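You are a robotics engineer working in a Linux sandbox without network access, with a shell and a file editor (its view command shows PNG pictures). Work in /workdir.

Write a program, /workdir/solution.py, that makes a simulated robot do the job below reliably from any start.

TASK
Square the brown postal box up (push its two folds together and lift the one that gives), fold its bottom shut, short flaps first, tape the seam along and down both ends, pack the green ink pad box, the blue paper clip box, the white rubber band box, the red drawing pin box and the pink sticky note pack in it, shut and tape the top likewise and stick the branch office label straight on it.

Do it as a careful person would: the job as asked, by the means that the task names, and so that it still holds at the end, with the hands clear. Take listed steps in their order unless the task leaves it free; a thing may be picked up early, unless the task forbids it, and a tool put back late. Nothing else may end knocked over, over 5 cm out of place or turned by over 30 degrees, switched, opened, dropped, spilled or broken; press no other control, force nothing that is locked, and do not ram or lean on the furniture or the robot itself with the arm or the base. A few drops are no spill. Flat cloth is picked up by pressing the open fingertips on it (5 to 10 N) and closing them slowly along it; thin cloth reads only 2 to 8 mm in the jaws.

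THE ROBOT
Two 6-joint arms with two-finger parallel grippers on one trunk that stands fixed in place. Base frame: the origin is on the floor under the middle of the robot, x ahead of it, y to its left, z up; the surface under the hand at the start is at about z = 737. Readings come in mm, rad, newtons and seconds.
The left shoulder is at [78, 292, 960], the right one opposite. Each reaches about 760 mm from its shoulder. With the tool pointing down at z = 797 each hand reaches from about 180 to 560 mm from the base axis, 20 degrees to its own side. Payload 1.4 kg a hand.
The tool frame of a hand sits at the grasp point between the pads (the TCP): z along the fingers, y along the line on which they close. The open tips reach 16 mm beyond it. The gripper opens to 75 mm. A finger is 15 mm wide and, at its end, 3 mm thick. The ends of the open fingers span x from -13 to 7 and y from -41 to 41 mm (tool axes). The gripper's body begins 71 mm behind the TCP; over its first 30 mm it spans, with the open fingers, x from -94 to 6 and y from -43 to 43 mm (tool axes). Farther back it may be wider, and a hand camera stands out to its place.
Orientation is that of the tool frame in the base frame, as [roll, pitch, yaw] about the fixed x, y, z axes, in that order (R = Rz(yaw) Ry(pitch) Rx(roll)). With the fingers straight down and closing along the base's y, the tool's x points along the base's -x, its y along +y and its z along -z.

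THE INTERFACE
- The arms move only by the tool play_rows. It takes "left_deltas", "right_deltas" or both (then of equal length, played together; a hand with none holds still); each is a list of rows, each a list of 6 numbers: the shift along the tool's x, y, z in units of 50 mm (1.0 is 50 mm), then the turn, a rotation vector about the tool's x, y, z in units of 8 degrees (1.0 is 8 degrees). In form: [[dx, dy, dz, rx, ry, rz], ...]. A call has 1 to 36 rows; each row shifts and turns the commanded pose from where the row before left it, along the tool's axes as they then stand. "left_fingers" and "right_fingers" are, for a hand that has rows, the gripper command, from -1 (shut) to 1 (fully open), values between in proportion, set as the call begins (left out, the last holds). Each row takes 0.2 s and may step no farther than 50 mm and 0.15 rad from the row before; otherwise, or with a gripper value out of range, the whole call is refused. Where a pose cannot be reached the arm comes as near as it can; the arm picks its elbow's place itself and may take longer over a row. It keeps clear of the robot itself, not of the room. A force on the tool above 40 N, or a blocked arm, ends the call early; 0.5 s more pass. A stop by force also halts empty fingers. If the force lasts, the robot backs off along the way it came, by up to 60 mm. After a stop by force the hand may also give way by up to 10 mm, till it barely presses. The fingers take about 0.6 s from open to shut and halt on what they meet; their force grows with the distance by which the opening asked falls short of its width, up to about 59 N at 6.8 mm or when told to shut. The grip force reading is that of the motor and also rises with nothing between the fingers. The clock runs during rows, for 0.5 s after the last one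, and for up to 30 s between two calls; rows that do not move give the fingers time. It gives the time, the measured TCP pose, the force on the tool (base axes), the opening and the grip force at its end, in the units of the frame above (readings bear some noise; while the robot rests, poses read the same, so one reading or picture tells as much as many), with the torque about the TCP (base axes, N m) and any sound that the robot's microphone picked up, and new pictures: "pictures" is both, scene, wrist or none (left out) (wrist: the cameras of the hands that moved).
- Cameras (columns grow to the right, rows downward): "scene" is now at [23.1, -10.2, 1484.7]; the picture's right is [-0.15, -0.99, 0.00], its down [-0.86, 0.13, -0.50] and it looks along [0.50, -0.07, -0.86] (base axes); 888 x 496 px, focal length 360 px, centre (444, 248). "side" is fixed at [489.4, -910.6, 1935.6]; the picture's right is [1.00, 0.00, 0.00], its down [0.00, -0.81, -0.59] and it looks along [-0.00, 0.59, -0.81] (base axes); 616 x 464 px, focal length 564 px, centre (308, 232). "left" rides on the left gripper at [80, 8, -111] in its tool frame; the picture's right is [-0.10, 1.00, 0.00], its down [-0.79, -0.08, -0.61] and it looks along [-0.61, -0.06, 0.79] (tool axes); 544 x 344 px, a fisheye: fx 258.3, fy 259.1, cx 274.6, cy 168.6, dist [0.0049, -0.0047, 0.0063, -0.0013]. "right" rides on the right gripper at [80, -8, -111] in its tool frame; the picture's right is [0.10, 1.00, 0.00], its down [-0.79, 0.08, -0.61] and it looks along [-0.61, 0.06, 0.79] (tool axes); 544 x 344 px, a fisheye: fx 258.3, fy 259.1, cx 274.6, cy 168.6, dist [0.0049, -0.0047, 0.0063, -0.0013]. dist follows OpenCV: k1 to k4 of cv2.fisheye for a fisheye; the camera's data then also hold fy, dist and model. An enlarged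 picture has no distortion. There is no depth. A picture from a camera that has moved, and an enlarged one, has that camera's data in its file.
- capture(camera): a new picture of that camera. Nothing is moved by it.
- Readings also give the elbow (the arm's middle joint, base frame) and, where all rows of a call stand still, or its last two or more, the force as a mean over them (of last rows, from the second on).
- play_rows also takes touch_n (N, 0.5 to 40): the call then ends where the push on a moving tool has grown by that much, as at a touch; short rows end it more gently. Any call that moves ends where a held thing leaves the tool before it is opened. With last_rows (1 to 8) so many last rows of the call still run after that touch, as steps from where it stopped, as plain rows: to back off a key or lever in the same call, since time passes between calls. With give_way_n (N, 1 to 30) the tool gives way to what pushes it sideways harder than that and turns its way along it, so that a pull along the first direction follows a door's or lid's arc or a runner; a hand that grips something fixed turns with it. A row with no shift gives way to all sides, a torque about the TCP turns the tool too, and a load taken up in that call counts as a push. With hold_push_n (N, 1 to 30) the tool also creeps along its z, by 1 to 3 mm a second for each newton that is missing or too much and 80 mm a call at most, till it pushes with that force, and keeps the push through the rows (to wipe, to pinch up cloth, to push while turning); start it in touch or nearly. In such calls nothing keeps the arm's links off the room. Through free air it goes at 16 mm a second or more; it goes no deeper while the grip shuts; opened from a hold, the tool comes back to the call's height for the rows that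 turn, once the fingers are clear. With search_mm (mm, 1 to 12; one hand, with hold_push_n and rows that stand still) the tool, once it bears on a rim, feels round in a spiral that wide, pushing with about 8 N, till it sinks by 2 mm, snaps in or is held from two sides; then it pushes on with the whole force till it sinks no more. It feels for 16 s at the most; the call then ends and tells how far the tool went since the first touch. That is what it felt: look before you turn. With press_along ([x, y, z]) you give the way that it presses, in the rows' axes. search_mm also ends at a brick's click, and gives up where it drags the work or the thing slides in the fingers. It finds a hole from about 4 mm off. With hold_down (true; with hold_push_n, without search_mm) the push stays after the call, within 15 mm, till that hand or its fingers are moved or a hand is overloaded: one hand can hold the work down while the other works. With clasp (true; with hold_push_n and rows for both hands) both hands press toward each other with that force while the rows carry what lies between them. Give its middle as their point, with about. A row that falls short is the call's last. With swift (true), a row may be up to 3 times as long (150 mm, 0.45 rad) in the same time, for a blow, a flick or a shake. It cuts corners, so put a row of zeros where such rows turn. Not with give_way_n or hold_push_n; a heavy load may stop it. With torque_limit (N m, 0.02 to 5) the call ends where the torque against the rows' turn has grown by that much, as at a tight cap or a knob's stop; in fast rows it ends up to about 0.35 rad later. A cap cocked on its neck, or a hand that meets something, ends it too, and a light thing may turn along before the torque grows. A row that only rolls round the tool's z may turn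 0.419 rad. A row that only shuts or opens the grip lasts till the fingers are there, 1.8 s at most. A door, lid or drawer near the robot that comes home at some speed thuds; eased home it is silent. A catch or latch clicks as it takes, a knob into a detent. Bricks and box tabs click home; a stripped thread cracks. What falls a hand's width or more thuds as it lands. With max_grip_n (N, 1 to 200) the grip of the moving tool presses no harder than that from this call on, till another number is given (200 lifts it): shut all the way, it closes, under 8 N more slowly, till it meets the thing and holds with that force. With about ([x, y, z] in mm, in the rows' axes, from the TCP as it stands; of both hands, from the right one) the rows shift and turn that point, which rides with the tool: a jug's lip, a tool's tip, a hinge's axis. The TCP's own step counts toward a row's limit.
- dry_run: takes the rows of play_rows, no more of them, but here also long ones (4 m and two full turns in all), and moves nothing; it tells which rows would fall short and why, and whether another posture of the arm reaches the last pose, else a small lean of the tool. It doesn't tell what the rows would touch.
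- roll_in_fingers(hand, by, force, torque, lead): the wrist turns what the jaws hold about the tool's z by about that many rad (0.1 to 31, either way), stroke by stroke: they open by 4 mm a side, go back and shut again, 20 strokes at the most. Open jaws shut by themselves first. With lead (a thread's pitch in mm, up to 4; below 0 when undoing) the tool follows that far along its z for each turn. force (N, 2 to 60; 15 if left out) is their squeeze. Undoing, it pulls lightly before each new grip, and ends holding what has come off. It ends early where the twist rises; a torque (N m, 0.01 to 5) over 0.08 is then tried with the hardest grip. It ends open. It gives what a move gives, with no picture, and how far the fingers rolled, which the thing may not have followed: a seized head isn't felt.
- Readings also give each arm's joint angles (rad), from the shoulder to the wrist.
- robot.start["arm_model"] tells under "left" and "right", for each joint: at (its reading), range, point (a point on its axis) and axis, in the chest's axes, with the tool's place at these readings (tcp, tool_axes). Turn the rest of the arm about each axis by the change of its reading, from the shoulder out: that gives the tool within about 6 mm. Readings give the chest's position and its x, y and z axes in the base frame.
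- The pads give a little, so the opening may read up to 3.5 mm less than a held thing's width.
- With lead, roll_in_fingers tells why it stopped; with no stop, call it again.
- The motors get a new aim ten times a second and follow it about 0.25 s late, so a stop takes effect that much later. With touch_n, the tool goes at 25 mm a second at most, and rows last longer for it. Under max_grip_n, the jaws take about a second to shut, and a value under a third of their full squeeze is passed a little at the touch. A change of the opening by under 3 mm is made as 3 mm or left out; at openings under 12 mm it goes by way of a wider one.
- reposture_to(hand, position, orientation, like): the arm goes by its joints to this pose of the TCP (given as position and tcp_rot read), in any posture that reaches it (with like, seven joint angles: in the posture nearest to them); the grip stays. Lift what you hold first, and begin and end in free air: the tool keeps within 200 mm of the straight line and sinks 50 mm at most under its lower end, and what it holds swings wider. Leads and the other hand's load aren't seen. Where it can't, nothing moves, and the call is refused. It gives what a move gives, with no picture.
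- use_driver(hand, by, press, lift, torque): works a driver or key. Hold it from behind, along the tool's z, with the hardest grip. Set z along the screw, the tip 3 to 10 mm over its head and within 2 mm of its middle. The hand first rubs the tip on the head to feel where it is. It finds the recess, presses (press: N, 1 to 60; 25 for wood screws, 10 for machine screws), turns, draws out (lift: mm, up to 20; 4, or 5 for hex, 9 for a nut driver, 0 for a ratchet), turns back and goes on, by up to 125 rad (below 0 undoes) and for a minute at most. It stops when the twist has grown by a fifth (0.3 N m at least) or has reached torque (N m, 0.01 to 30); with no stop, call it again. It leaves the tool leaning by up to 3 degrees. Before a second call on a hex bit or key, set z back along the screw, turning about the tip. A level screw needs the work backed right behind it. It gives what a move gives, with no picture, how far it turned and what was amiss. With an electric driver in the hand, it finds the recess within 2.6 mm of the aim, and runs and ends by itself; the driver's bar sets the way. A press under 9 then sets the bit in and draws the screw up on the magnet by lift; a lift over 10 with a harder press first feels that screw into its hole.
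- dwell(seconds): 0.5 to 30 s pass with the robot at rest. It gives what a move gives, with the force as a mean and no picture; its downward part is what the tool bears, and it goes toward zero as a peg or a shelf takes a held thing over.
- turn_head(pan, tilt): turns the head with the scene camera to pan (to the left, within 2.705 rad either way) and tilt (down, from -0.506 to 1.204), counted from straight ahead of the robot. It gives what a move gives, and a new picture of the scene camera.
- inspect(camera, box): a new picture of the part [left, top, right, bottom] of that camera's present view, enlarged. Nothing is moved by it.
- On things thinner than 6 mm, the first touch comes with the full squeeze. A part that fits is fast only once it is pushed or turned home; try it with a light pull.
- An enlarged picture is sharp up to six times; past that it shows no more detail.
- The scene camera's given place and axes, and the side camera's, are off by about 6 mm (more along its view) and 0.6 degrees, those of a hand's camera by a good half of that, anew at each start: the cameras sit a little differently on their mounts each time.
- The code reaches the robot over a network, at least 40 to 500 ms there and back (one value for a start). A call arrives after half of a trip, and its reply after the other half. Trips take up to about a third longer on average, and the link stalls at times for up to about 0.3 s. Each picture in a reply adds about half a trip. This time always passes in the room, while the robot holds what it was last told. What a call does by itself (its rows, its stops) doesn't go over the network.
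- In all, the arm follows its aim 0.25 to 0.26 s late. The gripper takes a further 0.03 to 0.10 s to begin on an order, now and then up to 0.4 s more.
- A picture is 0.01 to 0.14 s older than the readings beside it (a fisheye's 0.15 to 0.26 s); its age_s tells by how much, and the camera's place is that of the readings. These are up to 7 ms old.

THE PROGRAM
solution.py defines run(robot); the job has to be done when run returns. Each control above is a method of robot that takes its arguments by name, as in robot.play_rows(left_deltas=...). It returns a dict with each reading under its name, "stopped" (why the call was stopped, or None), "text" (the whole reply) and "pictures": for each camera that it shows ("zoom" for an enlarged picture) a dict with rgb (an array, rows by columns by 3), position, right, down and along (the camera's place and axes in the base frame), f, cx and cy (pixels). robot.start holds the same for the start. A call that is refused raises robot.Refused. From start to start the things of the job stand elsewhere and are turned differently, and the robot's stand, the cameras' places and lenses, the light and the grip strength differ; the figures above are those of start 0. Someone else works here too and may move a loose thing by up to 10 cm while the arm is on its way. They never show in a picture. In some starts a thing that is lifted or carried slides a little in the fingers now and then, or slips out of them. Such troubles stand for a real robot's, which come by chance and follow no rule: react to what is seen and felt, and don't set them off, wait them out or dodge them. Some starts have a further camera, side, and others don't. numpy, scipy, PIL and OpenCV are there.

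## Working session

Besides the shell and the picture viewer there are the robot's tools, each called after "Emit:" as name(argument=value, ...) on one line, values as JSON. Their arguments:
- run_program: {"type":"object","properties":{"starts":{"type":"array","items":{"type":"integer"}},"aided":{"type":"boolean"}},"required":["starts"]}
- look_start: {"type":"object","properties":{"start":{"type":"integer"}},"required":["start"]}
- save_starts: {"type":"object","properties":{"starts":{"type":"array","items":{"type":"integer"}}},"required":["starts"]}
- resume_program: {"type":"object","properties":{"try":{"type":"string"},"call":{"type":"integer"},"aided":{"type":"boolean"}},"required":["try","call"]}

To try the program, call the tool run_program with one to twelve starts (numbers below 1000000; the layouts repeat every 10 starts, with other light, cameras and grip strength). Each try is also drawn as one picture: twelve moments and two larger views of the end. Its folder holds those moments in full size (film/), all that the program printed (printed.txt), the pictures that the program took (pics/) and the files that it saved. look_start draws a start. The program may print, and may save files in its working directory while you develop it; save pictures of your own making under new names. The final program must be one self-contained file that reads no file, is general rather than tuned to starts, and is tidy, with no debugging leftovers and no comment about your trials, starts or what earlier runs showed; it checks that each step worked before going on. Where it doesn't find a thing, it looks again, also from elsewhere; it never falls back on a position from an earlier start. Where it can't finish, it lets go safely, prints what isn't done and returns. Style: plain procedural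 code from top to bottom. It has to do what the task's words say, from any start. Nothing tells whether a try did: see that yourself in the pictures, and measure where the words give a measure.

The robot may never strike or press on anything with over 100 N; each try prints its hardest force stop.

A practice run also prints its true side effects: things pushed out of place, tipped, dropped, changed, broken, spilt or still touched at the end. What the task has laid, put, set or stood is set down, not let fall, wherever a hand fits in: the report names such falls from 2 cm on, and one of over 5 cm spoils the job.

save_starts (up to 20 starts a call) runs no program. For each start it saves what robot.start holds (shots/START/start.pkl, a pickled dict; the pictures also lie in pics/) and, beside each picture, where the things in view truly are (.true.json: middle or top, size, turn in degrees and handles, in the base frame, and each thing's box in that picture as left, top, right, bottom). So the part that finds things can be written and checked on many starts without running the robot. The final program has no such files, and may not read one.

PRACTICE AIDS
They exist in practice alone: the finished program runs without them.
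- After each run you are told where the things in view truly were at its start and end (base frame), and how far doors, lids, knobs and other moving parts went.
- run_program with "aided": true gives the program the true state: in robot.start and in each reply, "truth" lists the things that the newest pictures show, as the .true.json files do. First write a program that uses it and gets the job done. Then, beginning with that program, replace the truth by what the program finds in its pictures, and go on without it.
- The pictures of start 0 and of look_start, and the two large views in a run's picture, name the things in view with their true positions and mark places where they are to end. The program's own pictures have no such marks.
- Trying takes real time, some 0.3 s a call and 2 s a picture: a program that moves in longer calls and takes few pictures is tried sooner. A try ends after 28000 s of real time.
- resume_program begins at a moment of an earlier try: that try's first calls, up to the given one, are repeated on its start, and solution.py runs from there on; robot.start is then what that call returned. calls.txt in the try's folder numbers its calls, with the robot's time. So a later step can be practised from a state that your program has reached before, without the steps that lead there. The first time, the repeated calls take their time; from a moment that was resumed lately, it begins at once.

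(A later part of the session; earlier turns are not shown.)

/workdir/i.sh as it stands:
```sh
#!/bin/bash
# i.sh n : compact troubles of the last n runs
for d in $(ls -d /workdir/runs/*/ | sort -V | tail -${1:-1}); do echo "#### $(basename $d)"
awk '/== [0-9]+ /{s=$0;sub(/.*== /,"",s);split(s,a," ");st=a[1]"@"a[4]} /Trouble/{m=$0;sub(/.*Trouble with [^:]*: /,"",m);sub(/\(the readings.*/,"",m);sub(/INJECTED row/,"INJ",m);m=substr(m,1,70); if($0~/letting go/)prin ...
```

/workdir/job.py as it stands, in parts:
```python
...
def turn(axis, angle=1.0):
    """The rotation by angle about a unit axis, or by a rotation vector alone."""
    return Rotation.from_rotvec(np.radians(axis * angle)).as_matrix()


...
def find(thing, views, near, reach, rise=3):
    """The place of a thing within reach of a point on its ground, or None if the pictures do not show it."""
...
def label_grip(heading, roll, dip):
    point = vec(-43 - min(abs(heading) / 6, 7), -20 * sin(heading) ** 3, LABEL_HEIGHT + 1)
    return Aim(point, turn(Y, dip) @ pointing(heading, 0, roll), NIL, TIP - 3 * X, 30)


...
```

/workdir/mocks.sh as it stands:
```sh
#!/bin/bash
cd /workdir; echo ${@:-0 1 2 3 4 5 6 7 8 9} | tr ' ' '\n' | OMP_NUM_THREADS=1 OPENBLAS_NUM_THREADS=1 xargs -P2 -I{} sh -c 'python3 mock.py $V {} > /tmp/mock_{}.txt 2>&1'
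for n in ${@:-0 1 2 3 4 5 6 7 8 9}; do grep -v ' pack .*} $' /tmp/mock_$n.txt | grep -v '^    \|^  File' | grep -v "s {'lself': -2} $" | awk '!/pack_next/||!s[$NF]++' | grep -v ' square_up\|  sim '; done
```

Emit:
run_program(starts=[193,182,194,195,197,198,200,201], aided=true)

```text
start 193: the program ran to its end; ended at 1465 s after 541 calls; force stops 0; side effects: none; picture: runs/136_start193/film.png
truly, at the start (base frame, mm): green ink pad box middle [517.0, 435.0, 761.0], turned -92.0 degrees; brown postal box inside top [455.0, 153.0, 821.0], turned -102.0 degrees; blue paper clip box middle [407.0, 438.0, 763.0], turned -92.0 degrees; white rubber band box middle [582.0, 343.0, 765.0], turned -92.0 degrees; red drawing pin box middle [400.0, 348.0, 764.0], turned -92.0 degrees; pink sticky note pack middle [488.0, 345.0, 766.0], turned -92.0 degrees; branch office label middle [406.0, -366.0, 817.0], turned -100.0 degrees; brown postal box back bottom flap middle [381.0, 16.0, 753.0], turned to 0.0 degrees (shut 90.0, open 0.0); brown postal box back wall middle [463.0, -2.0, 753.0], turned to 178.0 degrees (shut 90.0, open 0.0); brown postal box front bottom flap middle [412.0, 163.0, 744.0], turned to 0.0 degrees (shut 90.0, open 0.0); brown postal box left bottom flap middle [423.0, 196.0, 750.0], turned to 0.0 degrees (shut 90.0, open 0.0); brown postal box back top flap middle [545.0, -19.0, 753.0], turned to 0.0 degrees (shut 90.0, open 0.0); goods board middle [494.0, 390.0, 746.0], turned -92.0 degrees; brown postal box left wall middle [501.0, 179.0, 750.0], turned to 2.0 degrees (shut 90.0, open 0.0); red tape gun middle [464.0, -211.0, 771.0], turned -3.0 degrees; brown postal box front top flap middle [576.0, 128.0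, 744.0], turned to 0.0 degrees (shut 90.0, open 0.0)
truly, at the end (base frame, mm): brown postal box middle [556.0, 115.0, 790.0], turned -28.0 degrees; green ink pad box middle [580.0, 44.0, 790.0], turned -118.0 degrees; brown postal box inside top [520.0, 47.0, 750.0], turned -28.0 degrees; blue paper clip box middle [510.0, 21.0, 760.0], turned -119.0 degrees; white rubber band box middle [593.0, 45.0, 764.0], turned -119.0 degrees; red drawing pin box middle [526.0, 83.0, 762.0], turned -118.0 degrees; pink sticky note pack middle [563.0, -16.0, 765.0], turned -118.0 degrees; branch office label middle [539.0, 74.0, 837.0], turned -118.0 degrees; brown postal box back top flap middle [502.0, 13.0, 835.0], turned to 90.1 degrees (shut 90.0, open 0.0); brown postal box left top flap middle [455.0, 82.0, 831.0], turned to 89.8 degrees (shut 90.0, open 0.0); brown postal box front top flap middle [538.0, 81.0, 835.0], turned to 89.8 degrees (shut 90.0, open 0.0); brown postal box back wall middle [484.0, -21.0, 790.0], turned to 90.3 degrees (shut 90.0, open 0.0); brown postal box right top flap middle [585.0, 12.0, 831.0], turned to 89.8 degrees (shut 90.0, open 0.0); brown postal box left wall middle [421.0, 100.0, 790.0], turned to 89.7 degrees (shut 90.0, open 0.0); brown postal box back bottom flap middle [502.0, 13.0, 744.0], turned to 90.0 degrees (shut 90.0, open 0.0); brown postal box left bottom flap middle [455.0, 82.0, 748.0], turned to 89.7 degrees (shut 90.0, open 0.0)
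truly, parts that move: brown postal box back bottom flap turns from 90 (shut) to 0 (open) degrees: 0 at the start, -7.1 to 90.3 on the way, 90 at the end; brown postal box back wall turns from 90 (shut) to 0 (open) degrees: 178 at the start, 80.5 to 178 on the way, 90.3 at the end; brown postal box front bottom flap turns from 90 (shut) to 0 (open) degrees: 0 at the start, -0.8 to 90.3 on the way, 90 at the end; brown postal box left bottom flap turns from 90 (shut) to 0 (open) degrees: 0 at the start, 0 to 110.2 on the way, 89.7 at the end; brown postal box back top flap turns from 90 (shut) to 0 (open) degrees: 0 at the start, -1.6 to 90.3 on the way, 90.1 at the end; brown postal box left wall turns from 90 (shut) to 0 (open) degrees: 2 at the start, 2 to 135 on the way, 89.7 at the end; brown postal box front top flap turns from 90 (shut) to 0 (open) degrees: 0 at the start, -14.4 to 89.8 on the way, 89.8 at the end; brown postal box right wall turns from 90 (shut) to 0 (open) degrees: 2 at the start, 2 to 135 on the way, 89.7 at the end

start 182: the program ran to its end; ended at 1421 s after 535 calls; force stops 0; side effects: none; picture: runs/136_start182/film.png
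truly, at the start (base frame, mm): green ink pad box middle [392.0, 503.0, 761.0], turned -75.0 degrees; brown postal box inside top [412.0, 206.0, 820.0], turned -76.0 degrees; blue paper clip box middle [286.0, 475.0, 763.0], turned -75.0 degrees; white rubber band box middle [481.0, 433.0, 765.0], turned -75.0 degrees; red drawing pin box middle [305.0, 387.0, 764.0], turned -75.0 degrees; pink sticky note pack middle [390.0, 409.0, 766.0], turned -75.0 degrees; branch office label middle [580.0, -300.0, 817.0], turned -52.0 degrees; brown postal box back bottom flap middle [405.0, 50.0, 753.0], turned to 0.0 degrees (shut 90.0, open 0.0); brown postal box right bottom flap middle [417.0, 16.0, 746.0], turned to -0.0 degrees (shut 90.0, open 0.0); brown postal box front bottom flap middle [369.0, 195.0, 744.0], turned to 0.0 degrees (shut 90.0, open 0.0); brown postal box back wall middle [486.0, 70.0, 753.0], turned to 178.0 degrees (shut 90.0, open 0.0); brown postal box left bottom flap middle [364.0, 230.0, 750.0], turned to 0.0 degrees (shut 90.0, open 0.0); brown postal box right wall middle [495.0, 35.0, 746.0], turned to 2.0 degrees (shut 90.0, open 0.0); goods board middle [382.0, 454.0, 746.0], turned -75.0 degrees; brown postal box left wall middle [442.0, 249.0, 750.0], turned to 2.0 degrees (shut 90.0, open 0.0); brown postal box back top flap middle [567.0, 90.0, 753.0], turned to 0.0 degrees (shut 90.0, open 0.0)
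truly, at the end (base frame, mm): brown postal box middle [551.0, 155.0, 789.0], turned -42.0 degrees; green ink pad box middle [558.0, 76.0, 790.0], turned -132.0 degrees; brown postal box inside top [500.0, 98.0, 750.0], turned -42.0 degrees; blue paper clip box middle [482.0, 70.0, 760.0], turned -131.0 degrees; white rubber band box middle [569.0, 78.0, 764.0], turned -133.0 degrees; red drawing pin box middle [514.0, 126.0, 761.0], turned -131.0 degrees; branch office label middle [524.0, 122.0, 837.0], turned 47.0 degrees; brown postal box left top flap middle [445.0, 146.0, 831.0], turned to 89.9 degrees (shut 90.0, open 0.0); brown postal box back top flap middle [475.0, 68.0, 835.0], turned to 90.2 degrees (shut 90.0, open 0.0); brown postal box front top flap middle [526.0, 127.0, 835.0], turned to 90.2 degrees (shut 90.0, open 0.0); brown postal box right top flap middle [555.0, 48.0, 831.0], turned to 89.9 degrees (shut 90.0, open 0.0); brown postal box back wall middle [450.0, 40.0, 789.0], turned to 90.5 degrees (shut 90.0, open 0.0); brown postal box left wall middle [417.0, 172.0, 789.0], turned to 89.5 degrees (shut 90.0, open 0.0); brown postal box left bottom flap middle [445.0, 146.0, 747.0], turned to 89.7 degrees (shut 90.0, open 0.0); brown postal box right wall middle [584.0, 23.0, 789.0], turned to 89.5 degrees (shut 90.0, open 0.0); brown postal box back bottom flap middle [475.0, 68.0, 744.0], turned to 90.0 degrees (shut 90.0, open 0.0)
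truly, parts that move: brown postal box back bottom flap turns from 90 (shut) to 0 (open) degrees: 0 at the start, -8.1 to 90.2 on the way, 90 at the end; brown postal box right bottom flap turns from 90 (shut) to 0 (open) degrees: -0 at the start, -0 to 108.9 on the way, 89.7 at the end; brown postal box front bottom flap turns from 90 (shut) to 0 (open) degrees: 0 at the start, -0.8 to 90.3 on the way, 90 at the end; brown postal box back wall turns from 90 (shut) to 0 (open) degrees: 178 at the start, 45 to 178 on the way, 90.5 at the end; brown postal box left bottom flap turns from 90 (shut) to 0 (open) degrees: 0 at the start, 0 to 116.6 on the way, 89.7 at the end; brown postal box right wall turns from 90 (shut) to 0 (open) degrees: 2 at the start, 2 to 135 on the way, 89.5 at the end; brown postal box left wall turns from 90 (shut) to 0 (open) degrees: 2 at the start, 2 to 135 on the way, 89.5 at the end; brown postal box back top flap turns from 90 (shut) to 0 (open) degrees: 0 at the start, -3.3 to 90.3 on the way, 90.2 at the end

start 194: the program ran to its end; ended at 1460 s after 551 calls; force stops 0; side effects: none; picture: runs/136_start194/film.png
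truly, at the start (base frame, mm): green ink pad box middle [468.0, 528.0, 760.0], turned -76.0 degrees; brown postal box inside top [504.0, 235.0, 820.0], turned -80.0 degrees; blue paper clip box middle [361.0, 502.0, 762.0], turned -76.0 degrees; white rubber band box middle [555.0, 457.0, 764.0], turned -76.0 degrees; red drawing pin box middle [378.0, 414.0, 763.0], turned -76.0 degrees; pink sticky note pack middle [463.0, 435.0, 765.0], turned -76.0 degrees; branch office label middle [691.0, -254.0, 816.0], turned -83.0 degrees; brown postal box back bottom flap middle [485.0, 80.0, 752.0], turned to 0.0 degrees (shut 90.0, open 0.0); brown postal box right bottom flap middle [495.0, 46.0, 746.0], turned to -0.0 degrees (shut 90.0, open 0.0); brown postal box front bottom flap middle [461.0, 228.0, 743.0], turned to 0.0 degrees (shut 90.0, open 0.0); brown postal box left bottom flap middle [459.0, 263.0, 749.0], turned to 0.0 degrees (shut 90.0, open 0.0); brown postal box back wall middle [568.0, 94.0, 752.0], turned to 178.0 degrees (shut 90.0, open 0.0); brown postal box right wall middle [574.0, 59.0, 746.0], turned to 2.0 degrees (shut 90.0, open 0.0); goods board middle [457.0, 480.0, 745.0], turned -76.0 degrees; brown postal box left wall middle [537.0, 277.0, 749.0], turned to 2.0 degrees (shut 90.0, open 0.0); red tape gun middle [603.0, -110.0, 770.0], turned 15.0 degrees
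truly, at the end (base frame, mm): brown postal box middle [543.0, 166.0, 789.0], turned -22.0 degrees; green ink pad box middle [575.0, 94.0, 789.0], turned -112.0 degrees; brown postal box inside top [514.0, 95.0, 749.0], turned -22.0 degrees; blue paper clip box middle [507.0, 65.0, 760.0], turned -112.0 degrees; white rubber band box middle [582.0, 101.0, 763.0], turned -113.0 degrees; red drawing pin box middle [517.0, 130.0, 761.0], turned -112.0 degrees; branch office label middle [528.0, 122.0, 836.0], turned -113.0 degrees; brown postal box back top flap middle [500.0, 59.0, 834.0], turned to 90.2 degrees (shut 90.0, open 0.0); brown postal box left top flap middle [446.0, 123.0, 830.0], turned to 89.9 degrees (shut 90.0, open 0.0); brown postal box front top flap middle [528.0, 131.0, 834.0], turned to 90.2 degrees (shut 90.0, open 0.0); brown postal box back wall middle [486.0, 23.0, 789.0], turned to 90.5 degrees (shut 90.0, open 0.0); brown postal box right top flap middle [582.0, 66.0, 830.0], turned to 89.9 degrees (shut 90.0, open 0.0); brown postal box left wall middle [411.0, 137.0, 789.0], turned to 89.5 degrees (shut 90.0, open 0.0); brown postal box back bottom flap middle [500.0, 59.0, 743.0], turned to 90.0 degrees (shut 90.0, open 0.0); brown postal box right wall middle [618.0, 52.0, 789.0], turned to 89.5 degrees (shut 90.0, open 0.0); brown postal box left bottom flap middle [446.0, 123.0, 747.0], turned to 89.7 degrees (shut 90.0, open 0.0)
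truly, parts that move: brown postal box back bottom flap turns from 90 (shut) to 0 (open) degrees: 0 at the start, -12.6 to 90.3 on the way, 90 at the end; brown postal box right bottom flap turns from 90 (shut) to 0 (open) degrees: -0 at the start, -0 to 109.8 on the way, 89.7 at the end; brown postal box front bottom flap turns from 90 (shut) to 0 (open) degrees: 0 at the start, -0.6 to 90.3 on the way, 90 at the end; brown postal box left bottom flap turns from 90 (shut) to 0 (open) degrees: 0 at the start, 0 to 109.8 on the way, 89.7 at the end; brown postal box back wall turns from 90 (shut) to 0 (open) degrees: 178 at the start, 45 to 178 on the way, 90.5 at the end; brown postal box right wall turns from 90 (shut) to 0 (open) degrees: 2 at the start, 2 to 135 on the way, 89.5 at the end; brown postal box left wall turns from 90 (shut) to 0 (open) degrees: 2 at the start, 2 to 135 on the way, 89.5 at the end; brown postal box back top flap turns from 90 (shut) to 0 (open) degrees: 0 at the start, -1.4 to 90.3 on the way, 90.2 at the end

start 195: the program ran to its end; ended at 1581 s after 515 calls; force stops 0; side effects: none; picture: runs/136_start195/film.png
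truly, at the start (base frame, mm): brown postal box middle [392.0, 127.0, 752.0], turned -83.0 degrees; green ink pad box middle [379.0, 445.0, 769.0], turned -88.0 degrees; brown postal box inside top [353.0, 123.0, 828.0], turned -83.0 degrees; blue paper clip box middle [269.0, 441.0, 771.0], turned -88.0 degrees; white rubber band box middle [450.0, 357.0, 773.0], turned -88.0 degrees; red drawing pin box middle [268.0, 351.0, 772.0], turned -88.0 degrees; pink sticky note pack middle [356.0, 354.0, 774.0], turned -88.0 degrees; branch office label middle [471.0, -401.0, 825.0], turned -57.0 degrees; brown postal box back bottom flap middle [326.0, -31.0, 761.0], turned to 0.0 degrees (shut 90.0, open 0.0); brown postal box right bottom flap middle [334.0, -66.0, 754.0], turned to -0.0 degrees (shut 90.0, open 0.0); brown postal box front bottom flap middle [309.0, 118.0, 752.0], turned to 0.0 degrees (shut 90.0, open 0.0); brown postal box back wall middle [409.0, -22.0, 761.0], turned to 178.0 degrees (shut 90.0, open 0.0); brown postal box left bottom flap middle [309.0, 153.0, 758.0], turned to 0.0 degrees (shut 90.0, open 0.0); brown postal box right wall middle [413.0, -57.0, 754.0], turned to 2.0 degrees (shut 90.0, open 0.0); brown postal box left wall middle [388.0, 162.0, 758.0], turned to 2.0 degrees (shut 90.0, open 0.0); brown postal box back top flap middle [493.0, -12.0, 761.0], turned to 0.0 degrees (shut 90.0, open 0.0)
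truly, at the end (base frame, mm): brown postal box middle [521.0, 65.0, 797.0], turned -33.0 degrees; green ink pad box middle [537.0, -9.0, 798.0], turned -123.0 degrees; brown postal box inside top [479.0, 1.0, 758.0], turned -33.0 degrees; blue paper clip box middle [465.0, -27.0, 768.0], turned -124.0 degrees; white rubber band box middle [542.0, -6.0, 772.0], turned -125.0 degrees; red drawing pin box middle [484.0, 35.0, 769.0], turned -123.0 degrees; pink sticky note pack middle [521.0, -66.0, 773.0], turned -121.0 degrees; branch office label middle [499.0, 32.0, 845.0], turned 56.0 degrees; brown postal box back top flap middle [458.0, -32.0, 843.0], turned to 90.1 degrees (shut 90.0, open 0.0); brown postal box left top flap middle [418.0, 41.0, 839.0], turned to 89.8 degrees (shut 90.0, open 0.0); brown postal box front top flap middle [500.0, 33.0, 843.0], turned to 90.1 degrees (shut 90.0, open 0.0); brown postal box right top flap middle [541.0, -40.0, 839.0], turned to 89.8 degrees (shut 90.0, open 0.0); brown postal box back wall middle [438.0, -64.0, 797.0], turned to 90.2 degrees (shut 90.0, open 0.0); brown postal box left wall middle [386.0, 62.0, 797.0], turned to 89.8 degrees (shut 90.0, open 0.0); brown postal box right wall middle [573.0, -61.0, 797.0], turned to 89.8 degrees (shut 90.0, open 0.0); brown postal box back bottom flap middle [458.0, -32.0, 752.0], turned to 90.0 degrees (shut 90.0, open 0.0)
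truly, parts that move: brown postal box back bottom flap turns from 90 (shut) to 0 (open) degrees: 0 at the start, -14.4 to 90.3 on the way, 90 at the end; brown postal box right bottom flap turns from 90 (shut) to 0 (open) degrees: -0 at the start, -0 to 109.1 on the way, 89.7 at the end; brown postal box front bottom flap turns from 90 (shut) to 0 (open) degrees: 0 at the start, -0.8 to 90.3 on the way, 90 at the end; brown postal box back wall turns from 90 (shut) to 0 (open) degrees: 178 at the start, 45 to 178 on the way, 90.2 at the end; brown postal box left bottom flap turns from 90 (shut) to 0 (open) degrees: 0 at the start, 0 to 109.7 on the way, 89.7 at the end; brown postal box right wall turns from 90 (shut) to 0 (open) degrees: 2 at the start, 2 to 135 on the way, 89.8 at the end; brown postal box left wall turns from 90 (shut) to 0 (open) degrees: 2 at the start, 2 to 135 on the way, 89.8 at the end; brown postal box back top flap turns from 90 (shut) to 0 (open) degrees: 0 at the start, -1.1 to 90.3 on the way, 90.1 at the end

start 197: the program ran to its end; ended at 1512 s after 559 calls; force stops 0; side effects: none; picture: runs/136_start197/film.png
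truly, at the start (base frame, mm): green ink pad box middle [502.0, 312.0, 767.0], turned -99.0 degrees; brown postal box inside top [422.0, 24.0, 827.0], turned -105.0 degrees; blue paper clip box middle [393.0, 330.0, 769.0], turned -99.0 degrees; white rubber band box middle [555.0, 213.0, 771.0], turned -99.0 degrees; red drawing pin box middle [375.0, 241.0, 770.0], turned -99.0 degrees; pink sticky note pack middle [462.0, 228.0, 772.0], turned -99.0 degrees; branch office label middle [343.0, -509.0, 824.0], turned -75.0 degrees; brown postal box back bottom flap middle [339.0, -108.0, 759.0], turned to 0.0 degrees (shut 90.0, open 0.0); brown postal box right bottom flap middle [334.0, -143.0, 753.0], turned to -0.0 degrees (shut 90.0, open 0.0); brown postal box back wall middle [420.0, -131.0, 759.0], turned to 178.0 degrees (shut 90.0, open 0.0); brown postal box right wall middle [411.0, -165.0, 753.0], turned to 2.0 degrees (shut 90.0, open 0.0); brown postal box front bottom flap middle [379.0, 36.0, 750.0], turned to 0.0 degrees (shut 90.0, open 0.0); brown postal box left bottom flap middle [392.0, 69.0, 757.0], turned to 0.0 degrees (shut 90.0, open 0.0); brown postal box back top flap middle [501.0, -153.0, 759.0], turned to 0.0 degrees (shut 90.0, open 0.0); goods board middle [473.0, 271.0, 752.0], turned -99.0 degrees; brown postal box right top flap middle [488.0, -186.0, 753.0], turned to -0.0 degrees (shut 90.0, open 0.0)
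truly, at the end (base frame, mm): brown postal box middle [500.0, -5.0, 796.0], turned -45.0 degrees; green ink pad box middle [495.0, -76.0, 796.0], turned -134.0 degrees; brown postal box inside top [446.0, -59.0, 756.0], turned -45.0 degrees; blue paper clip box middle [425.0, -82.0, 767.0], turned -134.0 degrees; white rubber band box middle [508.0, -78.0, 771.0], turned -137.0 degrees; red drawing pin box middle [459.0, -30.0, 768.0], turned -134.0 degrees; pink sticky note pack middle [468.0, -132.0, 772.0], turned -134.0 degrees; branch office label middle [471.0, -39.0, 843.0], turned 46.0 degrees; brown postal box back top flap middle [420.0, -87.0, 841.0], turned to 90.1 degrees (shut 90.0, open 0.0); brown postal box left top flap middle [394.0, -7.0, 838.0], turned to 89.8 degrees (shut 90.0, open 0.0); brown postal box front top flap middle [474.0, -32.0, 841.0], turned to 90.0 degrees (shut 90.0, open 0.0); brown postal box right top flap middle [499.0, -112.0, 838.0], turned to 89.8 degrees (shut 90.0, open 0.0); brown postal box back wall middle [393.0, -114.0, 796.0], turned to 90.4 degrees (shut 90.0, open 0.0); brown postal box left wall middle [367.0, 19.0, 796.0], turned to 89.6 degrees (shut 90.0, open 0.0); brown postal box right wall middle [526.0, -138.0, 796.0], turned to 89.6 degrees (shut 90.0, open 0.0); brown postal box back bottom flap middle [420.0, -87.0, 750.0], turned to 90.0 degrees (shut 90.0, open 0.0)
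truly, parts that move: brown postal box back bottom flap turns from 90 (shut) to 0 (open) degrees: 0 at the start, -14.5 to 90.3 on the way, 90 at the end; brown postal box right bottom flap turns from 90 (shut) to 0 (open) degrees: -0 at the start, -0 to 109.3 on the way, 89.7 at the end; brown postal box back wall turns from 90 (shut) to 0 (open) degrees: 178 at the start, 45 to 178 on the way, 90.4 at the end; brown postal box right wall turns from 90 (shut) to 0 (open) degrees: 2 at the start, 2 to 135 on the way, 89.6 at the end; brown postal box front bottom flap turns from 90 (shut) to 0 (open) degrees: 0 at the start, -0.5 to 90.3 on the way, 90 at the end; brown postal box left bottom flap turns from 90 (shut) to 0 (open) degrees: 0 at the start, 0 to 109.9 on the way, 89.7 at the end; brown postal box back top flap turns from 90 (shut) to 0 (open) degrees: 0 at the start, -1 to 90.3 on the way, 90.1 at the end; brown postal box right top flap turns from 90 (shut) to 0 (open) degrees: -0 at the start, -1.5 to 109.3 on the way, 89.8 at the end

start 198: the program ran to its end; ended at 1693 s after 606 calls; force stops 0; side effects: none; picture: runs/136_start198/film.png
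truly, at the start (base frame, mm): green ink pad box middle [530.0, 268.0, 759.0], turned -100.0 degrees; brown postal box inside top [448.0, -5.0, 818.0], turned -111.0 degrees; blue paper clip box middle [422.0, 288.0, 761.0], turned -100.0 degrees; white rubber band box middle [580.0, 167.0, 763.0], turned -100.0 degrees; red drawing pin box middle [401.0, 200.0, 762.0], turned -100.0 degrees; pink sticky note pack middle [488.0, 184.0, 764.0], turned -100.0 degrees; branch office label middle [320.0, -496.0, 815.0], turned -99.0 degrees; brown postal box back bottom flap middle [354.0, -129.0, 751.0], turned to 0.0 degrees (shut 90.0, open 0.0); brown postal box back wall middle [432.0, -159.0, 751.0], turned to 178.0 degrees (shut 90.0, open 0.0); brown postal box front bottom flap middle [407.0, 11.0, 742.0], turned to 0.0 degrees (shut 90.0, open 0.0); brown postal box left bottom flap middle [423.0, 42.0, 748.0], turned to 0.0 degrees (shut 90.0, open 0.0); goods board middle [500.0, 228.0, 744.0], turned -100.0 degrees; brown postal box left wall middle [498.0, 14.0, 748.0], turned to 2.0 degrees (shut 90.0, open 0.0); brown postal box back top flap middle [510.0, -189.0, 751.0], turned to 0.0 degrees (shut 90.0, open 0.0); brown postal box front top flap middle [563.0, -49.0, 742.0], turned to 0.0 degrees (shut 90.0, open 0.0); brown postal box left top flap middle [572.0, -15.0, 748.0], turned to 0.0 degrees (shut 90.0, open 0.0)
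truly, at the end (base frame, mm): brown postal box middle [521.0, -12.0, 787.0], turned -45.0 degrees; green ink pad box middle [523.0, -89.0, 788.0], turned -135.0 degrees; brown postal box inside top [467.0, -67.0, 748.0], turned -45.0 degrees; blue paper clip box middle [448.0, -89.0, 758.0], turned -135.0 degrees; white rubber band box middle [534.0, -89.0, 762.0], turned -137.0 degrees; red drawing pin box middle [485.0, -38.0, 759.0], turned -135.0 degrees; pink sticky note pack middle [489.0, -142.0, 763.0], turned -133.0 degrees; branch office label middle [490.0, -43.0, 835.0], turned 44.0 degrees; brown postal box left top flap middle [415.0, -15.0, 829.0], turned to 89.8 degrees (shut 90.0, open 0.0); brown postal box back top flap middle [440.0, -95.0, 833.0], turned to 90.1 degrees (shut 90.0, open 0.0); brown postal box front top flap middle [494.0, -39.0, 833.0], turned to 90.0 degrees (shut 90.0, open 0.0); brown postal box right top flap middle [519.0, -119.0, 829.0], turned to 89.8 degrees (shut 90.0, open 0.0); brown postal box left wall middle [388.0, 12.0, 787.0], turned to 89.6 degrees (shut 90.0, open 0.0); brown postal box back wall middle [413.0, -122.0, 787.0], turned to 90.4 degrees (shut 90.0, open 0.0); brown postal box left bottom flap middle [415.0, -15.0, 745.0], turned to 89.7 degrees (shut 90.0, open 0.0); brown postal box right wall middle [546.0, -146.0, 787.0], turned to 89.6 degrees (shut 90.0, open 0.0)
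truly, parts that move: brown postal box back bottom flap turns from 90 (shut) to 0 (open) degrees: 0 at the start, -13.6 to 90.3 on the way, 90 at the end; brown postal box back wall turns from 90 (shut) to 0 (open) degrees: 178 at the start, 45 to 178 on the way, 90.4 at the end; brown postal box front bottom flap turns from 90 (shut) to 0 (open) degrees: 0 at the start, -0.4 to 90.3 on the way, 90 at the end; brown postal box left bottom flap turns from 90 (shut) to 0 (open) degrees: 0 at the start, 0 to 110.6 on the way, 89.7 at the end; brown postal box left wall turns from 90 (shut) to 0 (open) degrees: 2 at the start, 2 to 135 on the way, 89.6 at the end; brown postal box back top flap turns from 90 (shut) to 0 (open) degrees: 0 at the start, -9.5 to 90.3 on the way, 90.1 at the end; brown postal box front top flap turns from 90 (shut) to 0 (open) degrees: 0 at the start, -12.2 to 90 on the way, 90 at the end; brown postal box left top flap turns from 90 (shut) to 0 (open) degrees: 0 at the start, 0 to 109.3 on the way, 89.8 at the end

start 200: the program ran to its end; ended at 1381 s after 520 calls; force stops 0; side effects: none; picture: runs/136_start200/film.png
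truly, at the start (base frame, mm): green ink pad box middle [494.0, 313.0, 755.0], turned -99.0 degrees; brown postal box inside top [389.0, 20.0, 814.0], turned -99.0 degrees; blue paper clip box middle [385.0, 330.0, 757.0], turned -99.0 degrees; white rubber band box middle [547.0, 213.0, 759.0], turned -99.0 degrees; red drawing pin box middle [367.0, 242.0, 758.0], turned -99.0 degrees; pink sticky note pack middle [454.0, 228.0, 760.0], turned -99.0 degrees; branch office label middle [359.0, -502.0, 811.0], turned -75.0 degrees; brown postal box back bottom flap middle [323.0, -121.0, 747.0], turned to 0.0 degrees (shut 90.0, open 0.0); brown postal box back wall middle [405.0, -134.0, 747.0], turned to 178.0 degrees (shut 90.0, open 0.0); brown postal box front bottom flap middle [345.0, 27.0, 738.0], turned to 0.0 degrees (shut 90.0, open 0.0); brown postal box left bottom flap middle [355.0, 61.0, 744.0], turned to 0.0 degrees (shut 90.0, open 0.0); brown postal box left wall middle [434.0, 49.0, 744.0], turned to 2.0 degrees (shut 90.0, open 0.0); brown postal box back top flap middle [488.0, -147.0, 747.0], turned to 0.0 degrees (shut 90.0, open 0.0); brown postal box right top flap middle [479.0, -181.0, 740.0], turned to -0.0 degrees (shut 90.0, open 0.0); brown postal box front top flap middle [511.0, 1.0, 738.0], turned to 0.0 degrees (shut 90.0, open 0.0); brown postal box left top flap middle [513.0, 37.0, 744.0], turned to 0.0 degrees (shut 90.0, open 0.0)
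truly, at the end (base frame, mm): brown postal box middle [499.0, 4.0, 783.0], turned -42.0 degrees; green ink pad box middle [508.0, -79.0, 784.0], turned -132.0 degrees; brown postal box inside top [448.0, -53.0, 744.0], turned -42.0 degrees; blue paper clip box middle [430.0, -80.0, 754.0], turned -132.0 degrees; white rubber band box middle [515.0, -73.0, 758.0], turned -133.0 degrees; red drawing pin box middle [462.0, -23.0, 755.0], turned -132.0 degrees; pink sticky note pack middle [474.0, -127.0, 759.0], turned -131.0 degrees; branch office label middle [466.0, -26.0, 831.0], turned 48.0 degrees; brown postal box back top flap middle [422.0, -82.0, 829.0], turned to 90.1 degrees (shut 90.0, open 0.0); brown postal box left top flap middle [394.0, -4.0, 825.0], turned to 89.8 degrees (shut 90.0, open 0.0); brown postal box front top flap middle [474.0, -24.0, 829.0], turned to 90.1 degrees (shut 90.0, open 0.0); brown postal box right top flap middle [503.0, -103.0, 825.0], turned to 89.8 degrees (shut 90.0, open 0.0); brown postal box back wall middle [397.0, -110.0, 783.0], turned to 90.4 degrees (shut 90.0, open 0.0); brown postal box left wall middle [365.0, 22.0, 783.0], turned to 89.6 degrees (shut 90.0, open 0.0); brown postal box right wall middle [531.0, -128.0, 783.0], turned to 89.6 degrees (shut 90.0, open 0.0); brown postal box back bottom flap middle [422.0, -82.0, 738.0], turned to 90.0 degrees (shut 90.0, open 0.0)
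truly, parts that move: brown postal box back bottom flap turns from 90 (shut) to 0 (open) degrees: 0 at the start, -12.7 to 90.3 on the way, 90 at the end; brown postal box back wall turns from 90 (shut) to 0 (open) degrees: 178 at the start, 45 to 178 on the way, 90.4 at the end; brown postal box front bottom flap turns from 90 (shut) to 0 (open) degrees: 0 at the start, -0.5 to 90.3 on the way, 90 at the end; brown postal box left bottom flap turns from 90 (shut) to 0 (open) degrees: 0 at the start, 0 to 109.4 on the way, 89.7 at the end; brown postal box left wall turns from 90 (shut) to 0 (open) degrees: 2 at the start, 2 to 135 on the way, 89.6 at the end; brown postal box back top flap turns from 90 (shut) to 0 (open) degrees: 0 at the start, -1.1 to 90.3 on the way, 90.1 at the end; brown postal box right top flap turns from 90 (shut) to 0 (open) degrees: -0 at the start, -2.5 to 109.9 on the way, 89.8 at the end; brown postal box front top flap turns from 90 (shut) to 0 (open) degrees: 0 at the start, -6.9 to 90.1 on the way, 90.1 at the end

start 201: the program ran to its end; ended at 1451 s after 571 calls; force stops 0; side effects: none; picture: runs/136_start201/film.png
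truly, at the start (base frame, mm): green ink pad box middle [455.0, 477.0, 760.0], turned -86.0 degrees; brown postal box inside top [500.0, 170.0, 820.0], turned -65.0 degrees; blue paper clip box middle [345.0, 469.0, 762.0], turned -86.0 degrees; white rubber band box middle [529.0, 392.0, 764.0], turned -86.0 degrees; red drawing pin box middle [348.0, 379.0, 763.0], turned -86.0 degrees; pink sticky note pack middle [435.0, 385.0, 765.0], turned -86.0 degrees; branch office label middle [605.0, -331.0, 816.0], turned -74.0 degrees; brown postal box back bottom flap middle [523.0, 15.0, 752.0], turned to 0.0 degrees (shut 90.0, open 0.0); brown postal box front bottom flap middle [460.0, 151.0, 743.0], turned to 0.0 degrees (shut 90.0, open 0.0); brown postal box left bottom flap middle [448.0, 185.0, 749.0], turned to 0.0 degrees (shut 90.0, open 0.0); goods board middle [436.0, 430.0, 745.0], turned -86.0 degrees; brown postal box back wall middle [599.0, 50.0, 752.0], turned to 178.0 degrees (shut 90.0, open 0.0); brown postal box left wall middle [521.0, 218.0, 749.0], turned to 2.0 degrees (shut 90.0, open 0.0); brown postal box right wall middle [614.0, 18.0, 745.0], turned to 2.0 degrees (shut 90.0, open 0.0); red tape gun middle [577.0, -171.0, 770.0], turned 13.0 degrees
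truly, at the end (base frame, mm): brown postal box middle [551.0, 130.0, 789.0], turned -25.0 degrees; green ink pad box middle [578.0, 63.0, 789.0], turned -115.0 degrees; brown postal box inside top [518.0, 61.0, 749.0], turned -25.0 degrees; blue paper clip box middle [504.0, 30.0, 759.0], turned -116.0 degrees; white rubber band box middle [588.0, 65.0, 763.0], turned -118.0 degrees; red drawing pin box middle [527.0, 94.0, 760.0], turned -114.0 degrees; pink sticky note pack middle [565.0, 2.0, 764.0], turned -114.0 degrees; branch office label middle [535.0, 94.0, 836.0], turned 61.0 degrees; brown postal box left top flap middle [451.0, 92.0, 830.0], turned to 89.8 degrees (shut 90.0, open 0.0); brown postal box front top flap middle [535.0, 96.0, 834.0], turned to 90.1 degrees (shut 90.0, open 0.0); brown postal box back top flap middle [501.0, 26.0, 834.0], turned to 90.1 degrees (shut 90.0, open 0.0); brown postal box left wall middle [417.0, 109.0, 789.0], turned to 90.0 degrees (shut 90.0, open 0.0); brown postal box back wall middle [485.0, -9.0, 789.0], turned to 90.0 degrees (shut 90.0, open 0.0); brown postal box right top flap middle [585.0, 29.0, 830.0], turned to 89.8 degrees (shut 90.0, open 0.0); brown postal box left bottom flap middle [451.0, 92.0, 747.0], turned to 89.7 degrees (shut 90.0, open 0.0); brown postal box front bottom flap middle [535.0, 96.0, 743.0], turned to 90.0 degrees (shut 90.0, open 0.0)
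truly, parts that move: brown postal box back bottom flap turns from 90 (shut) to 0 (open) degrees: 0 at the start, -14 to 90 on the way, 90 at the end; brown postal box front bottom flap turns from 90 (shut) to 0 (open) degrees: 0 at the start, -1.3 to 90.3 on the way, 90 at the end; brown postal box left bottom flap turns from 90 (shut) to 0 (open) degrees: 0 at the start, 0 to 110 on the way, 89.7 at the end; brown postal box back wall turns from 90 (shut) to 0 (open) degrees: 178 at the start, 45 to 178 on the way, 90 at the end; brown postal box left wall turns from 90 (shut) to 0 (open) degrees: 2 at the start, 2 to 135 on the way, 90 at the end; brown postal box right wall turns from 90 (shut) to 0 (open) degrees: 2 at the start, 2 to 135 on the way, 90 at the end; brown postal box left top flap turns from 90 (shut) to 0 (open) degrees: 0 at the start, 0 to 114.8 on the way, 89.8 at the end; brown postal box front top flap turns from 90 (shut) to 0 (open) degrees: 0 at the start, -10 to 90.1 on the way, 90.1 at the end
```

```bash
cd /workdir; ./i.sh 8; for d in runs/136_*; do echo $d $(grep -h "seat \[" $d/out.txt | grep -v label | sed 's/.*seat//; s/\.[0-9]* / /g; s/ \+/ /g' | tr '\n' '|'); done
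```

```text
#### 136_start182
14@279 286 pack_next put_in reach_for -> the red drawing pin box has been moved.
end call 533 t 1418.7
#### 136_start193
11@233 240 pack_next put_in reach_for -> the pink sticky note pack has been moved.
end call 539 t 1461.9
#### 136_start194
end call 548 t 1457.2
#### 136_start195
end call 513 t 1577.0
#### 136_start197
23@479 498 lay_label -> the label is not in the fingers.
23@479 518 lay_label -> the label is not in the fingers.
end call 557 t 1508.7
#### 136_start198
8@166 191 tape_seam use_gun -> stopped in row 7 (right hand): the held thing left the tool; the comma
21@474 486 tape_seam use_gun -> stopped in row 5 (right hand): the held thing left the tool; the comma
22@531 541 put_gun_home turn_gun -> stopped in row 6 (right hand): the held thing left the tool; the comma
22@531 547 put_gun_home take_gun reach_for -> the tape gun has been moved.
end call 604 t 1689.1
#### 136_start200
12@251 258 pack_next put_in reach_for -> the white rubber band box has been moved.
end call 518 t 1378.5
#### 136_start201
end call 569 t 1447.9
runs/136_start182 [ 1 -1 -4 0.1] q 0.36| [3 2 1 0 ] q 0.17| [ 3 1 -0 3.2] q 0.39| [ 3 -0 -0 3.9] q 0.33| [ 4 0 -2 -0.4] q 0.18| [3 0 0 4.7] q 0.37|
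runs/136_start193 [1 0 0 4.1] q 0.36| [-3 2 -0 0.3] q 0.19| [ 2 2 -0 3.5] q 0.38| [3 0 0 5.1] q 0.34| [ 2 3 3 -1.5] q 0.18| [4 2 0 2.9] q 0.36|
runs/136_start194 [ 2 0 -0 1.8] q 0.37| [-0 -0 2 0.4] q 0.18| [2 1 3 4 ] q 0.40| [ 1 -0 -3 0.3] q 0.37| [-0 -0 -1 -0.4] q 0.17| [ 3 2 -1 2.4] q 0.41|
runs/136_start195 [ 1 0 -2 0.5] q 0.38| [ 1 -0 0 -1.6] q 0.13| [2 1 4 4.7] q 0.38| [ 1 -0 -4 -1.2] q 0.37| [1 1 2 0.4] q 0.15| [3 1 3 5.5] q 0.39|
runs/136_start197 [ 0 -0 3 0.7] q 0.35| [-1 2 5 -0.3] q 0.11| [0 0 3 1.2] q 0.39| [-0 -1 0 0.8] q 0.36| [-3 2 2 0.3] q 0.15| [1 1 2 1.7] q 0.38|
runs/136_start198 [0 0 3 3.4] q 0.35| [-0 -2 2 -0.4] q 0.15| [1 1 1 2.6] q 0.36| [1 0 4 4.1] q 0.36| [ 1 -4 3 0.9] q 0.14| [1 1 2 3.2] q 0.38|
runs/136_start200 [ 0 -0 1 2.2] q 0.37| [ 1 1 0 -0.2] q 0.15| [4 1 2 3.9] q 0.38| [-0 -0 -3 -0.5] q 0.37| [3 4 3 0.7] q 0.16| [1 1 2 4.3] q 0.39|
runs/136_start201 [ 0 0 -5 -0.1] q 0.36| [ 0 0 2 -1.4] q 0.19| [2 1 1 2.4] q 0.37| [ 0 -0 -4 -0.9] q 0.36| [ 1 -2 1 0.2] q 0.18| [1 1 0 2.6] q 0.39|
```

```bash
cd /workdir && awk '/== 23/,/== 24/' runs/136_start197/out.txt | sed 's/np.float64//g; s/ w=.*//' | cut -c1-150; grep -m2 -n "table\|find branc" runs/136_start197/out.txt | cut -c1-200; sed -n '486,498p' runs/136_start197/calls.txt | tr '\n' ';'
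```

```text
== 23 lay_label call 479 t 1275.4
   find branc [ 344.7 -505.9  748.8   15.6] m 0.79 q 0.55
   box [444 -59  46  90  90  90  90  90] moved [0 0 0] q 0.27  484    true [-0.8 -2.8  0.7] yaw-0.1
   ease 2
   ease 2
   style ((-49, 90), (51.99999999999999), (34.00000000000001), (90.00000000000001))
   find branc [ 344.4 -505.8  748.7   15.8] m 0.80 q 0.57
   stays [-1.8  0.6 -0.9  0.2] q 0.46
   label white 0.00   seat [-3.2 -0.1 -4.1  6.4 -4.1 -3.5] q 0.10
498 label [-0.9 -2.8  0.7] yaw-0.0
Trouble with laying the label on: the label is not in the fingers.
498   in lay_label
499 trouble [-0.9 -2.8  0.7] yaw-0.0
   find branc [ 344.2 -506.   748.5   15.7] m 0.76 q 0.58
   box [444 -59  46  90  90  90  90  90] moved [0 0 0] q 0.29  505    true [-0.9 -2.7  0.7] yaw-0.2
   ease 1
   ease 1
   style ((-49, 90), (51.99999999999999), (34.00000000000001), (90.0))
   find branc [ 344.3 -505.5  748.9   15.9] m 0.77 q 0.56
   stays [-2.3  0.7 -0.4  0.4] q 0.45
   label white 0.00   seat [ 8.4 -2.   7.5  8.1  5.4 -5.3] q 0.10
518 label [-0.9 -2.7  0.8] yaw-0.2
Trouble with laying the label on: the label is not in the fingers.
518   in lay_label
519 trouble [-0.9 -2.7  0.8] yaw-0.2
   find branc [ 344.3 -505.5  748.9   15.8] m 0.80 q 0.57
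   box [445 -59  46  90  90  90  90  90] moved [0 0 0] q 0.28  525    true [-0.9 -2.5  0.7] yaw-0.5
   ease 1
   ease 1
   style ((-49, 90), (51.99999999999999), (34.00000000000001), (90.0))
   find branc [ 344.3 -506.   748.5   15.7] m 0.79 q 0.57
   stays [-2.3  0.7 -0.4  0.1] q 0.44
   label white 0.65   seat [ 3.7  3.4  4.4 12.6  0.4  1.7] q 0.60
539 label [-1.  -2.5  0.8] yaw-0.5
== 24 press_label call 546 t 1448.5
55:   find branc [ 344.4 -504.9  749.6   15.1] m 0.53 q 0.41
60:   find branc [ 344.2 -506.   748.5   16.8] m 0.58 q 0.47
486 1293.0 s inspect;487 1298.2 s play_rows;488 1301.2 s play_rows;489 1302.3 s play_rows;490 1303.3 s play_rows;491 1304.4 s play_rows;492 1308.1 s play_rows;493 1310.2 s play_rows;494 1314.6 s play_rows;495 1319.9 s play_rows;496 1320.1 s inspect;497 1324.3 s play_rows;498 1325.6 s inspect;
```

```bash
cd /workdir && cat > t.py <<'EOF'
from off import *
import re
R=[]
for f in sorted(glob.glob('runs/1[1-4]*/out.txt')):
    t=open(f).read().replace('np.float64','')
    for m in re.finditer(r'style (.*)\n(?:   find.*\n)*   stays \[(.*?)\].*\n   label white (\S+)\s+seat \[(.*?)\] q (\S+)',t):
        st,d1,d2,_=eval(m[1]);g=label_grip(*st,d2);s=vec(*map(float,m[4].split()))
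        R.append([*st,d1,*map(float,m[2].split()[:3]),*(turn(Y,-d2)@g.R@s[:3])[:2],s[3],float(m[5]),int(f.split('start')[1][:3])])
R=np.array(R);ok=R[:,-2]>.25
print(len(R),R[ok].mean(0),R[ok].std(0))
print(R[ok][np.argsort(R[ok][:,0])][:,[0,1,2,6,7,8,10]].round().astype(int).tolist());print(R[~ok][:,[0,1,2,3,10]])
EOF
python3 t.py | sed 's/, /,/g'
```

```text
32 [-39.1  83.8  45.1  -2.2   0.    0.6   3.4  -2.    3.3   0.5 158.1] [33.2 32.8  9.8  1.1  1.8  1.2  2.   3.5  2.9  0.1 22.3]
[[-70,90,52,2,-7,0,158],[-70,90,52,2,-8,3,201],[-70,90,52,0,-10,-1,168],[-70,90,52,4,-5,2,161],[-63,90,24,6,-5,2,151],[-56,90,52,-1,-2,3,146],[-56,90,34,4,-1,2,132],[-56,90,52,4,-5,3,135],[-56,90,52,7,-3,5,182],[-56,90,52,3,2,6,155],[-56,90,52,2,-2,3,162],[-56,90,52,2,3,7,195],[-56,90,52,5,-1,6,139],[-49,90,34,2,-2,4,149],[-49,90,52,4,-1,10,157],[-49,90,52,5,-3,6,130],[-49,90,52,6,-1,13,197],[-49,90,52,4,1,3,137],[-49,90,52,5,-1,6,160],[-49,90,52,0,-5,1,200],[-42,90,34,3,-1,1,159],[-35,90,34,6,-4,0,126],[-35,90,34,3,-2,2,136],[-28,90,52,3,-1,3,150],[-7,90,52,7,-5,2,167],[21,-90,24,3,2,0,124],[42,90,34,4,2,0,153],[42,90,34,3,6,4,163],[42,90,34,4,0,3,193]]
[[ 35.  -90.   52.   -3.  133. ]
 [-49.   90.   52.   -1.8 197. ]
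 [-49.   90.   52.   -2.3 197. ]]
```

```bash
cd /workdir && ./ed <<'EOF'
sub('80','''vec(-43 - min(abs(heading) / 6, 7),''','''vec(-40.5 - min(abs(heading) / 6, 7),''')
EOF
./mocks.sh | grep "FAILED\|^L\|Error\|_label" | tr '\n' '|'; cat src/75_pack.py
```

```text
L 0 [417. -60. 736.  -9.]|  23 lay_label [  6 -87  45] 2s {'r:branch': -37} |L 1 [568. 119. 744.  25.]|  23 lay_label [-67 -69  39] 2s {'r:branch': -37} |L 2 [469. 143. 748.  14.]|  23 lay_label [ -9 -70  55] 2s {'r:branch': -37} 0rreach@6|L 3 [478.  71. 750. -12.]|  23 lay_label [-54  65  93] 2s {'r:branch': -37} |L 4 [556. 168. 730.  10.]|  23 lay_label [-35 -96  53] 2s {'r:branch': -37} |L 5 [402.  53. 732.   7.]|  23 lay_label [ 48 -77  41] 1s {'r:branch': -37} |L 6 [457. -46. 742.   3.]|  23 lay_label [ 2  1 46] 1s {'r:branch': -37} |L 7 [441. -59. 730. -15.]|  23 lay_label [ -24 -104   49] 1s {'r:branch': -37} 2rq3+@0|L 8 [458. -89. 734. -21.]|  23 lay_label [-14 -10  41] 2s {'r:branch': -37} |L 9 [ 481. -118.  739.   -4.]|  23 lay_label [-18 105  58] 1s {'r:branch': -37} |# ---------------------------------------------------------------- packing
# The hand is nearly as long as the box, so its slant settles where along the box it sets a thing down.

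FLOOR, PACKED_END = 7.5, -99
Slot = namedtuple("Slot", "slants across right_end bottom")


def size_of(good):
    _, _, length, width, _, height = good.blocks[0]
    return length, width, height


def packing_order():
    """The goods and their slots: two at the box's right end, the two nearest in its middle, and the last on top."""
    by_distance = sorted(GOODS, key=lambda good: norm(S.place[good.name][:3] - SHOULDER["left"]))
    first, second, last = sorted(by_distance[2:], key=size_of)
    slanting = (35, 41)
    ends = [(first, Slot(slanting, -33, PACKED_END, FLOOR)), (second, Slot(slanting, 33, PACKED_END, FLOOR))]
    middles = [(good, Slot(range(0, int((80 - size_of(other)[0]) / 1.7), 3), slot.across, PACKED_END + size_of(other)[0] + 9, FLOOR))
               for good, (other, slot) in zip(by_distance[1::-1], ends)]
    return ends + middles + [(last, Slot(slanting, 26, PACKED_END, FLOOR + size_of(second)[2]))]


def plan_packing(box, good, slot):
    """The way down into a slot; the choice is the grip that goes with it."""
    length, width, height = size_of(good)
    touching = [other.name for other in GOODS] + ["box", "board", "table"]

    def plan(slant):
        along = max(-6 - 1.7 * slant, -62)
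        grip = Aim(vec(min(slot.right_end - along, -13) + length / 2, 0, max(21, height - 5)), pointing(0, 90 - slant), NIL, NIL, width + 20)
        way = [Aim(vec(slot.across * share, along, z), turn(Y, -slot.across / 4) @ pointing(-90, 90 - lean), NIL, NIL, 0) for share, z, lean
               in ((0.5, 215, max(slant, 25)), (0.7, 110, max(slant, 6)), (0.8, 75, slant), (1, slot.bottom + grip.p[2], slant))]
        pick, put = rate({"left": [aim_on(S.place[good.name], grip)]}, touching), rate(paths_on(box.place, {"left": way}), touching, grip)
        return put._replace(ease=min(put.ease + 3, pick.ease + 9, room_beside(box_solid(box), pick.paths)))
    return easiest(map(plan, slot.slants))


def plan_all_packing(box):
    return Plan(min(plan_packing(box, good, slot).ease for good, slot in S.packing), {})


def holds(good):
    """Whether the left fingers have a good, which may have come to lie on its side."""
    return min(abs(gap("left") + 1 - size) for size in size_of(good)[1:]) < 4.5


def put_in(good, slot):
    bring_box(azimuth(S.home), plan_all_packing, enough=0)
    _, paths, grip = plan_packing(S.box, good, slot)
    aim = reach_for(good, "left", grip, 65 * Z)
    move({"left": [over(aim, 30), aim]}, mm=15)
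    settle("left")
    fingers("left", 0, rows=5, max_grip_n=22)
    print("   gap", gap("left"))  # DEV
    if not holds(good):
        move({"left": [aim, over(aim)]})
        raise Failed(f"the fingers missed the {good.name}")
    S.arm["left"].load = Load(good, grip, 0.6, -grip.p @ grip.R, np.array([np.r_[(15 * Z - grip.p) @ grip.R, 30]]))
    del S.solids[good.name]
    move({"left": [over(S.arm["left"].aim, 70)]}, mm=15, rest=0)
    travel(starts(paths))
    move(part(paths, 1, 3), mm=12)
    settle("left")
    goal = paths["left"][-1]
    move({"left": [over(goal, 4), pushing(goal, -1.5 * Z)]}, mm=7)
    short, loose = feel("left").p - goal.p, gap("left") + 9
    print("   down", grip.p, short, feel("left").force)  # DEV
    trace("in")  # DEV
    if norm(short[:2]) > 25 or slot.bottom + short[2] + size_of(good)[2] > 84 or not holds(good):
        raise Failed(f"the {good.name} did not go into the box")
    S.arm["left"].load, S.place[good.name] = None, np.r_[goal.p[:2], S.table, 0]
    goal = over(goal, max(0, short[2] - 3))
    move({"left": [opened(goal, loose)]}, rest=2, max_grip_n=200)
    move({"left": [opened(aim, loose) for aim in [over(goal, 22)] + paths["left"][-2::-1]]}, mm=14, rest=0)


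def packed(good):
    """Whether a good is in the box. One that has left the fingers near its rim or beside it is looked for."""
    def depth():
        return -distance(box_solid(S.box), S.place[good.name][:3] + 70 * Z)
    look_at_box(8 * FLAPS, hands=("left",))
    if good.name not in S.solids and depth() < 25:
        try:
            look_for(good, "left")
        except Failed:
            return depth() > -100  # so near to the box, only its walls can hide it
    return depth() > 0


def pack_next():
    good, slot = S.packing[0]
    if not packed(good):
        put_in(good, slot)
    if not packed(good):
        raise Failed(f"the {good.name} lies beside the box")
    S.solids.pop(good.name, None)
    del S.packing[0]
```

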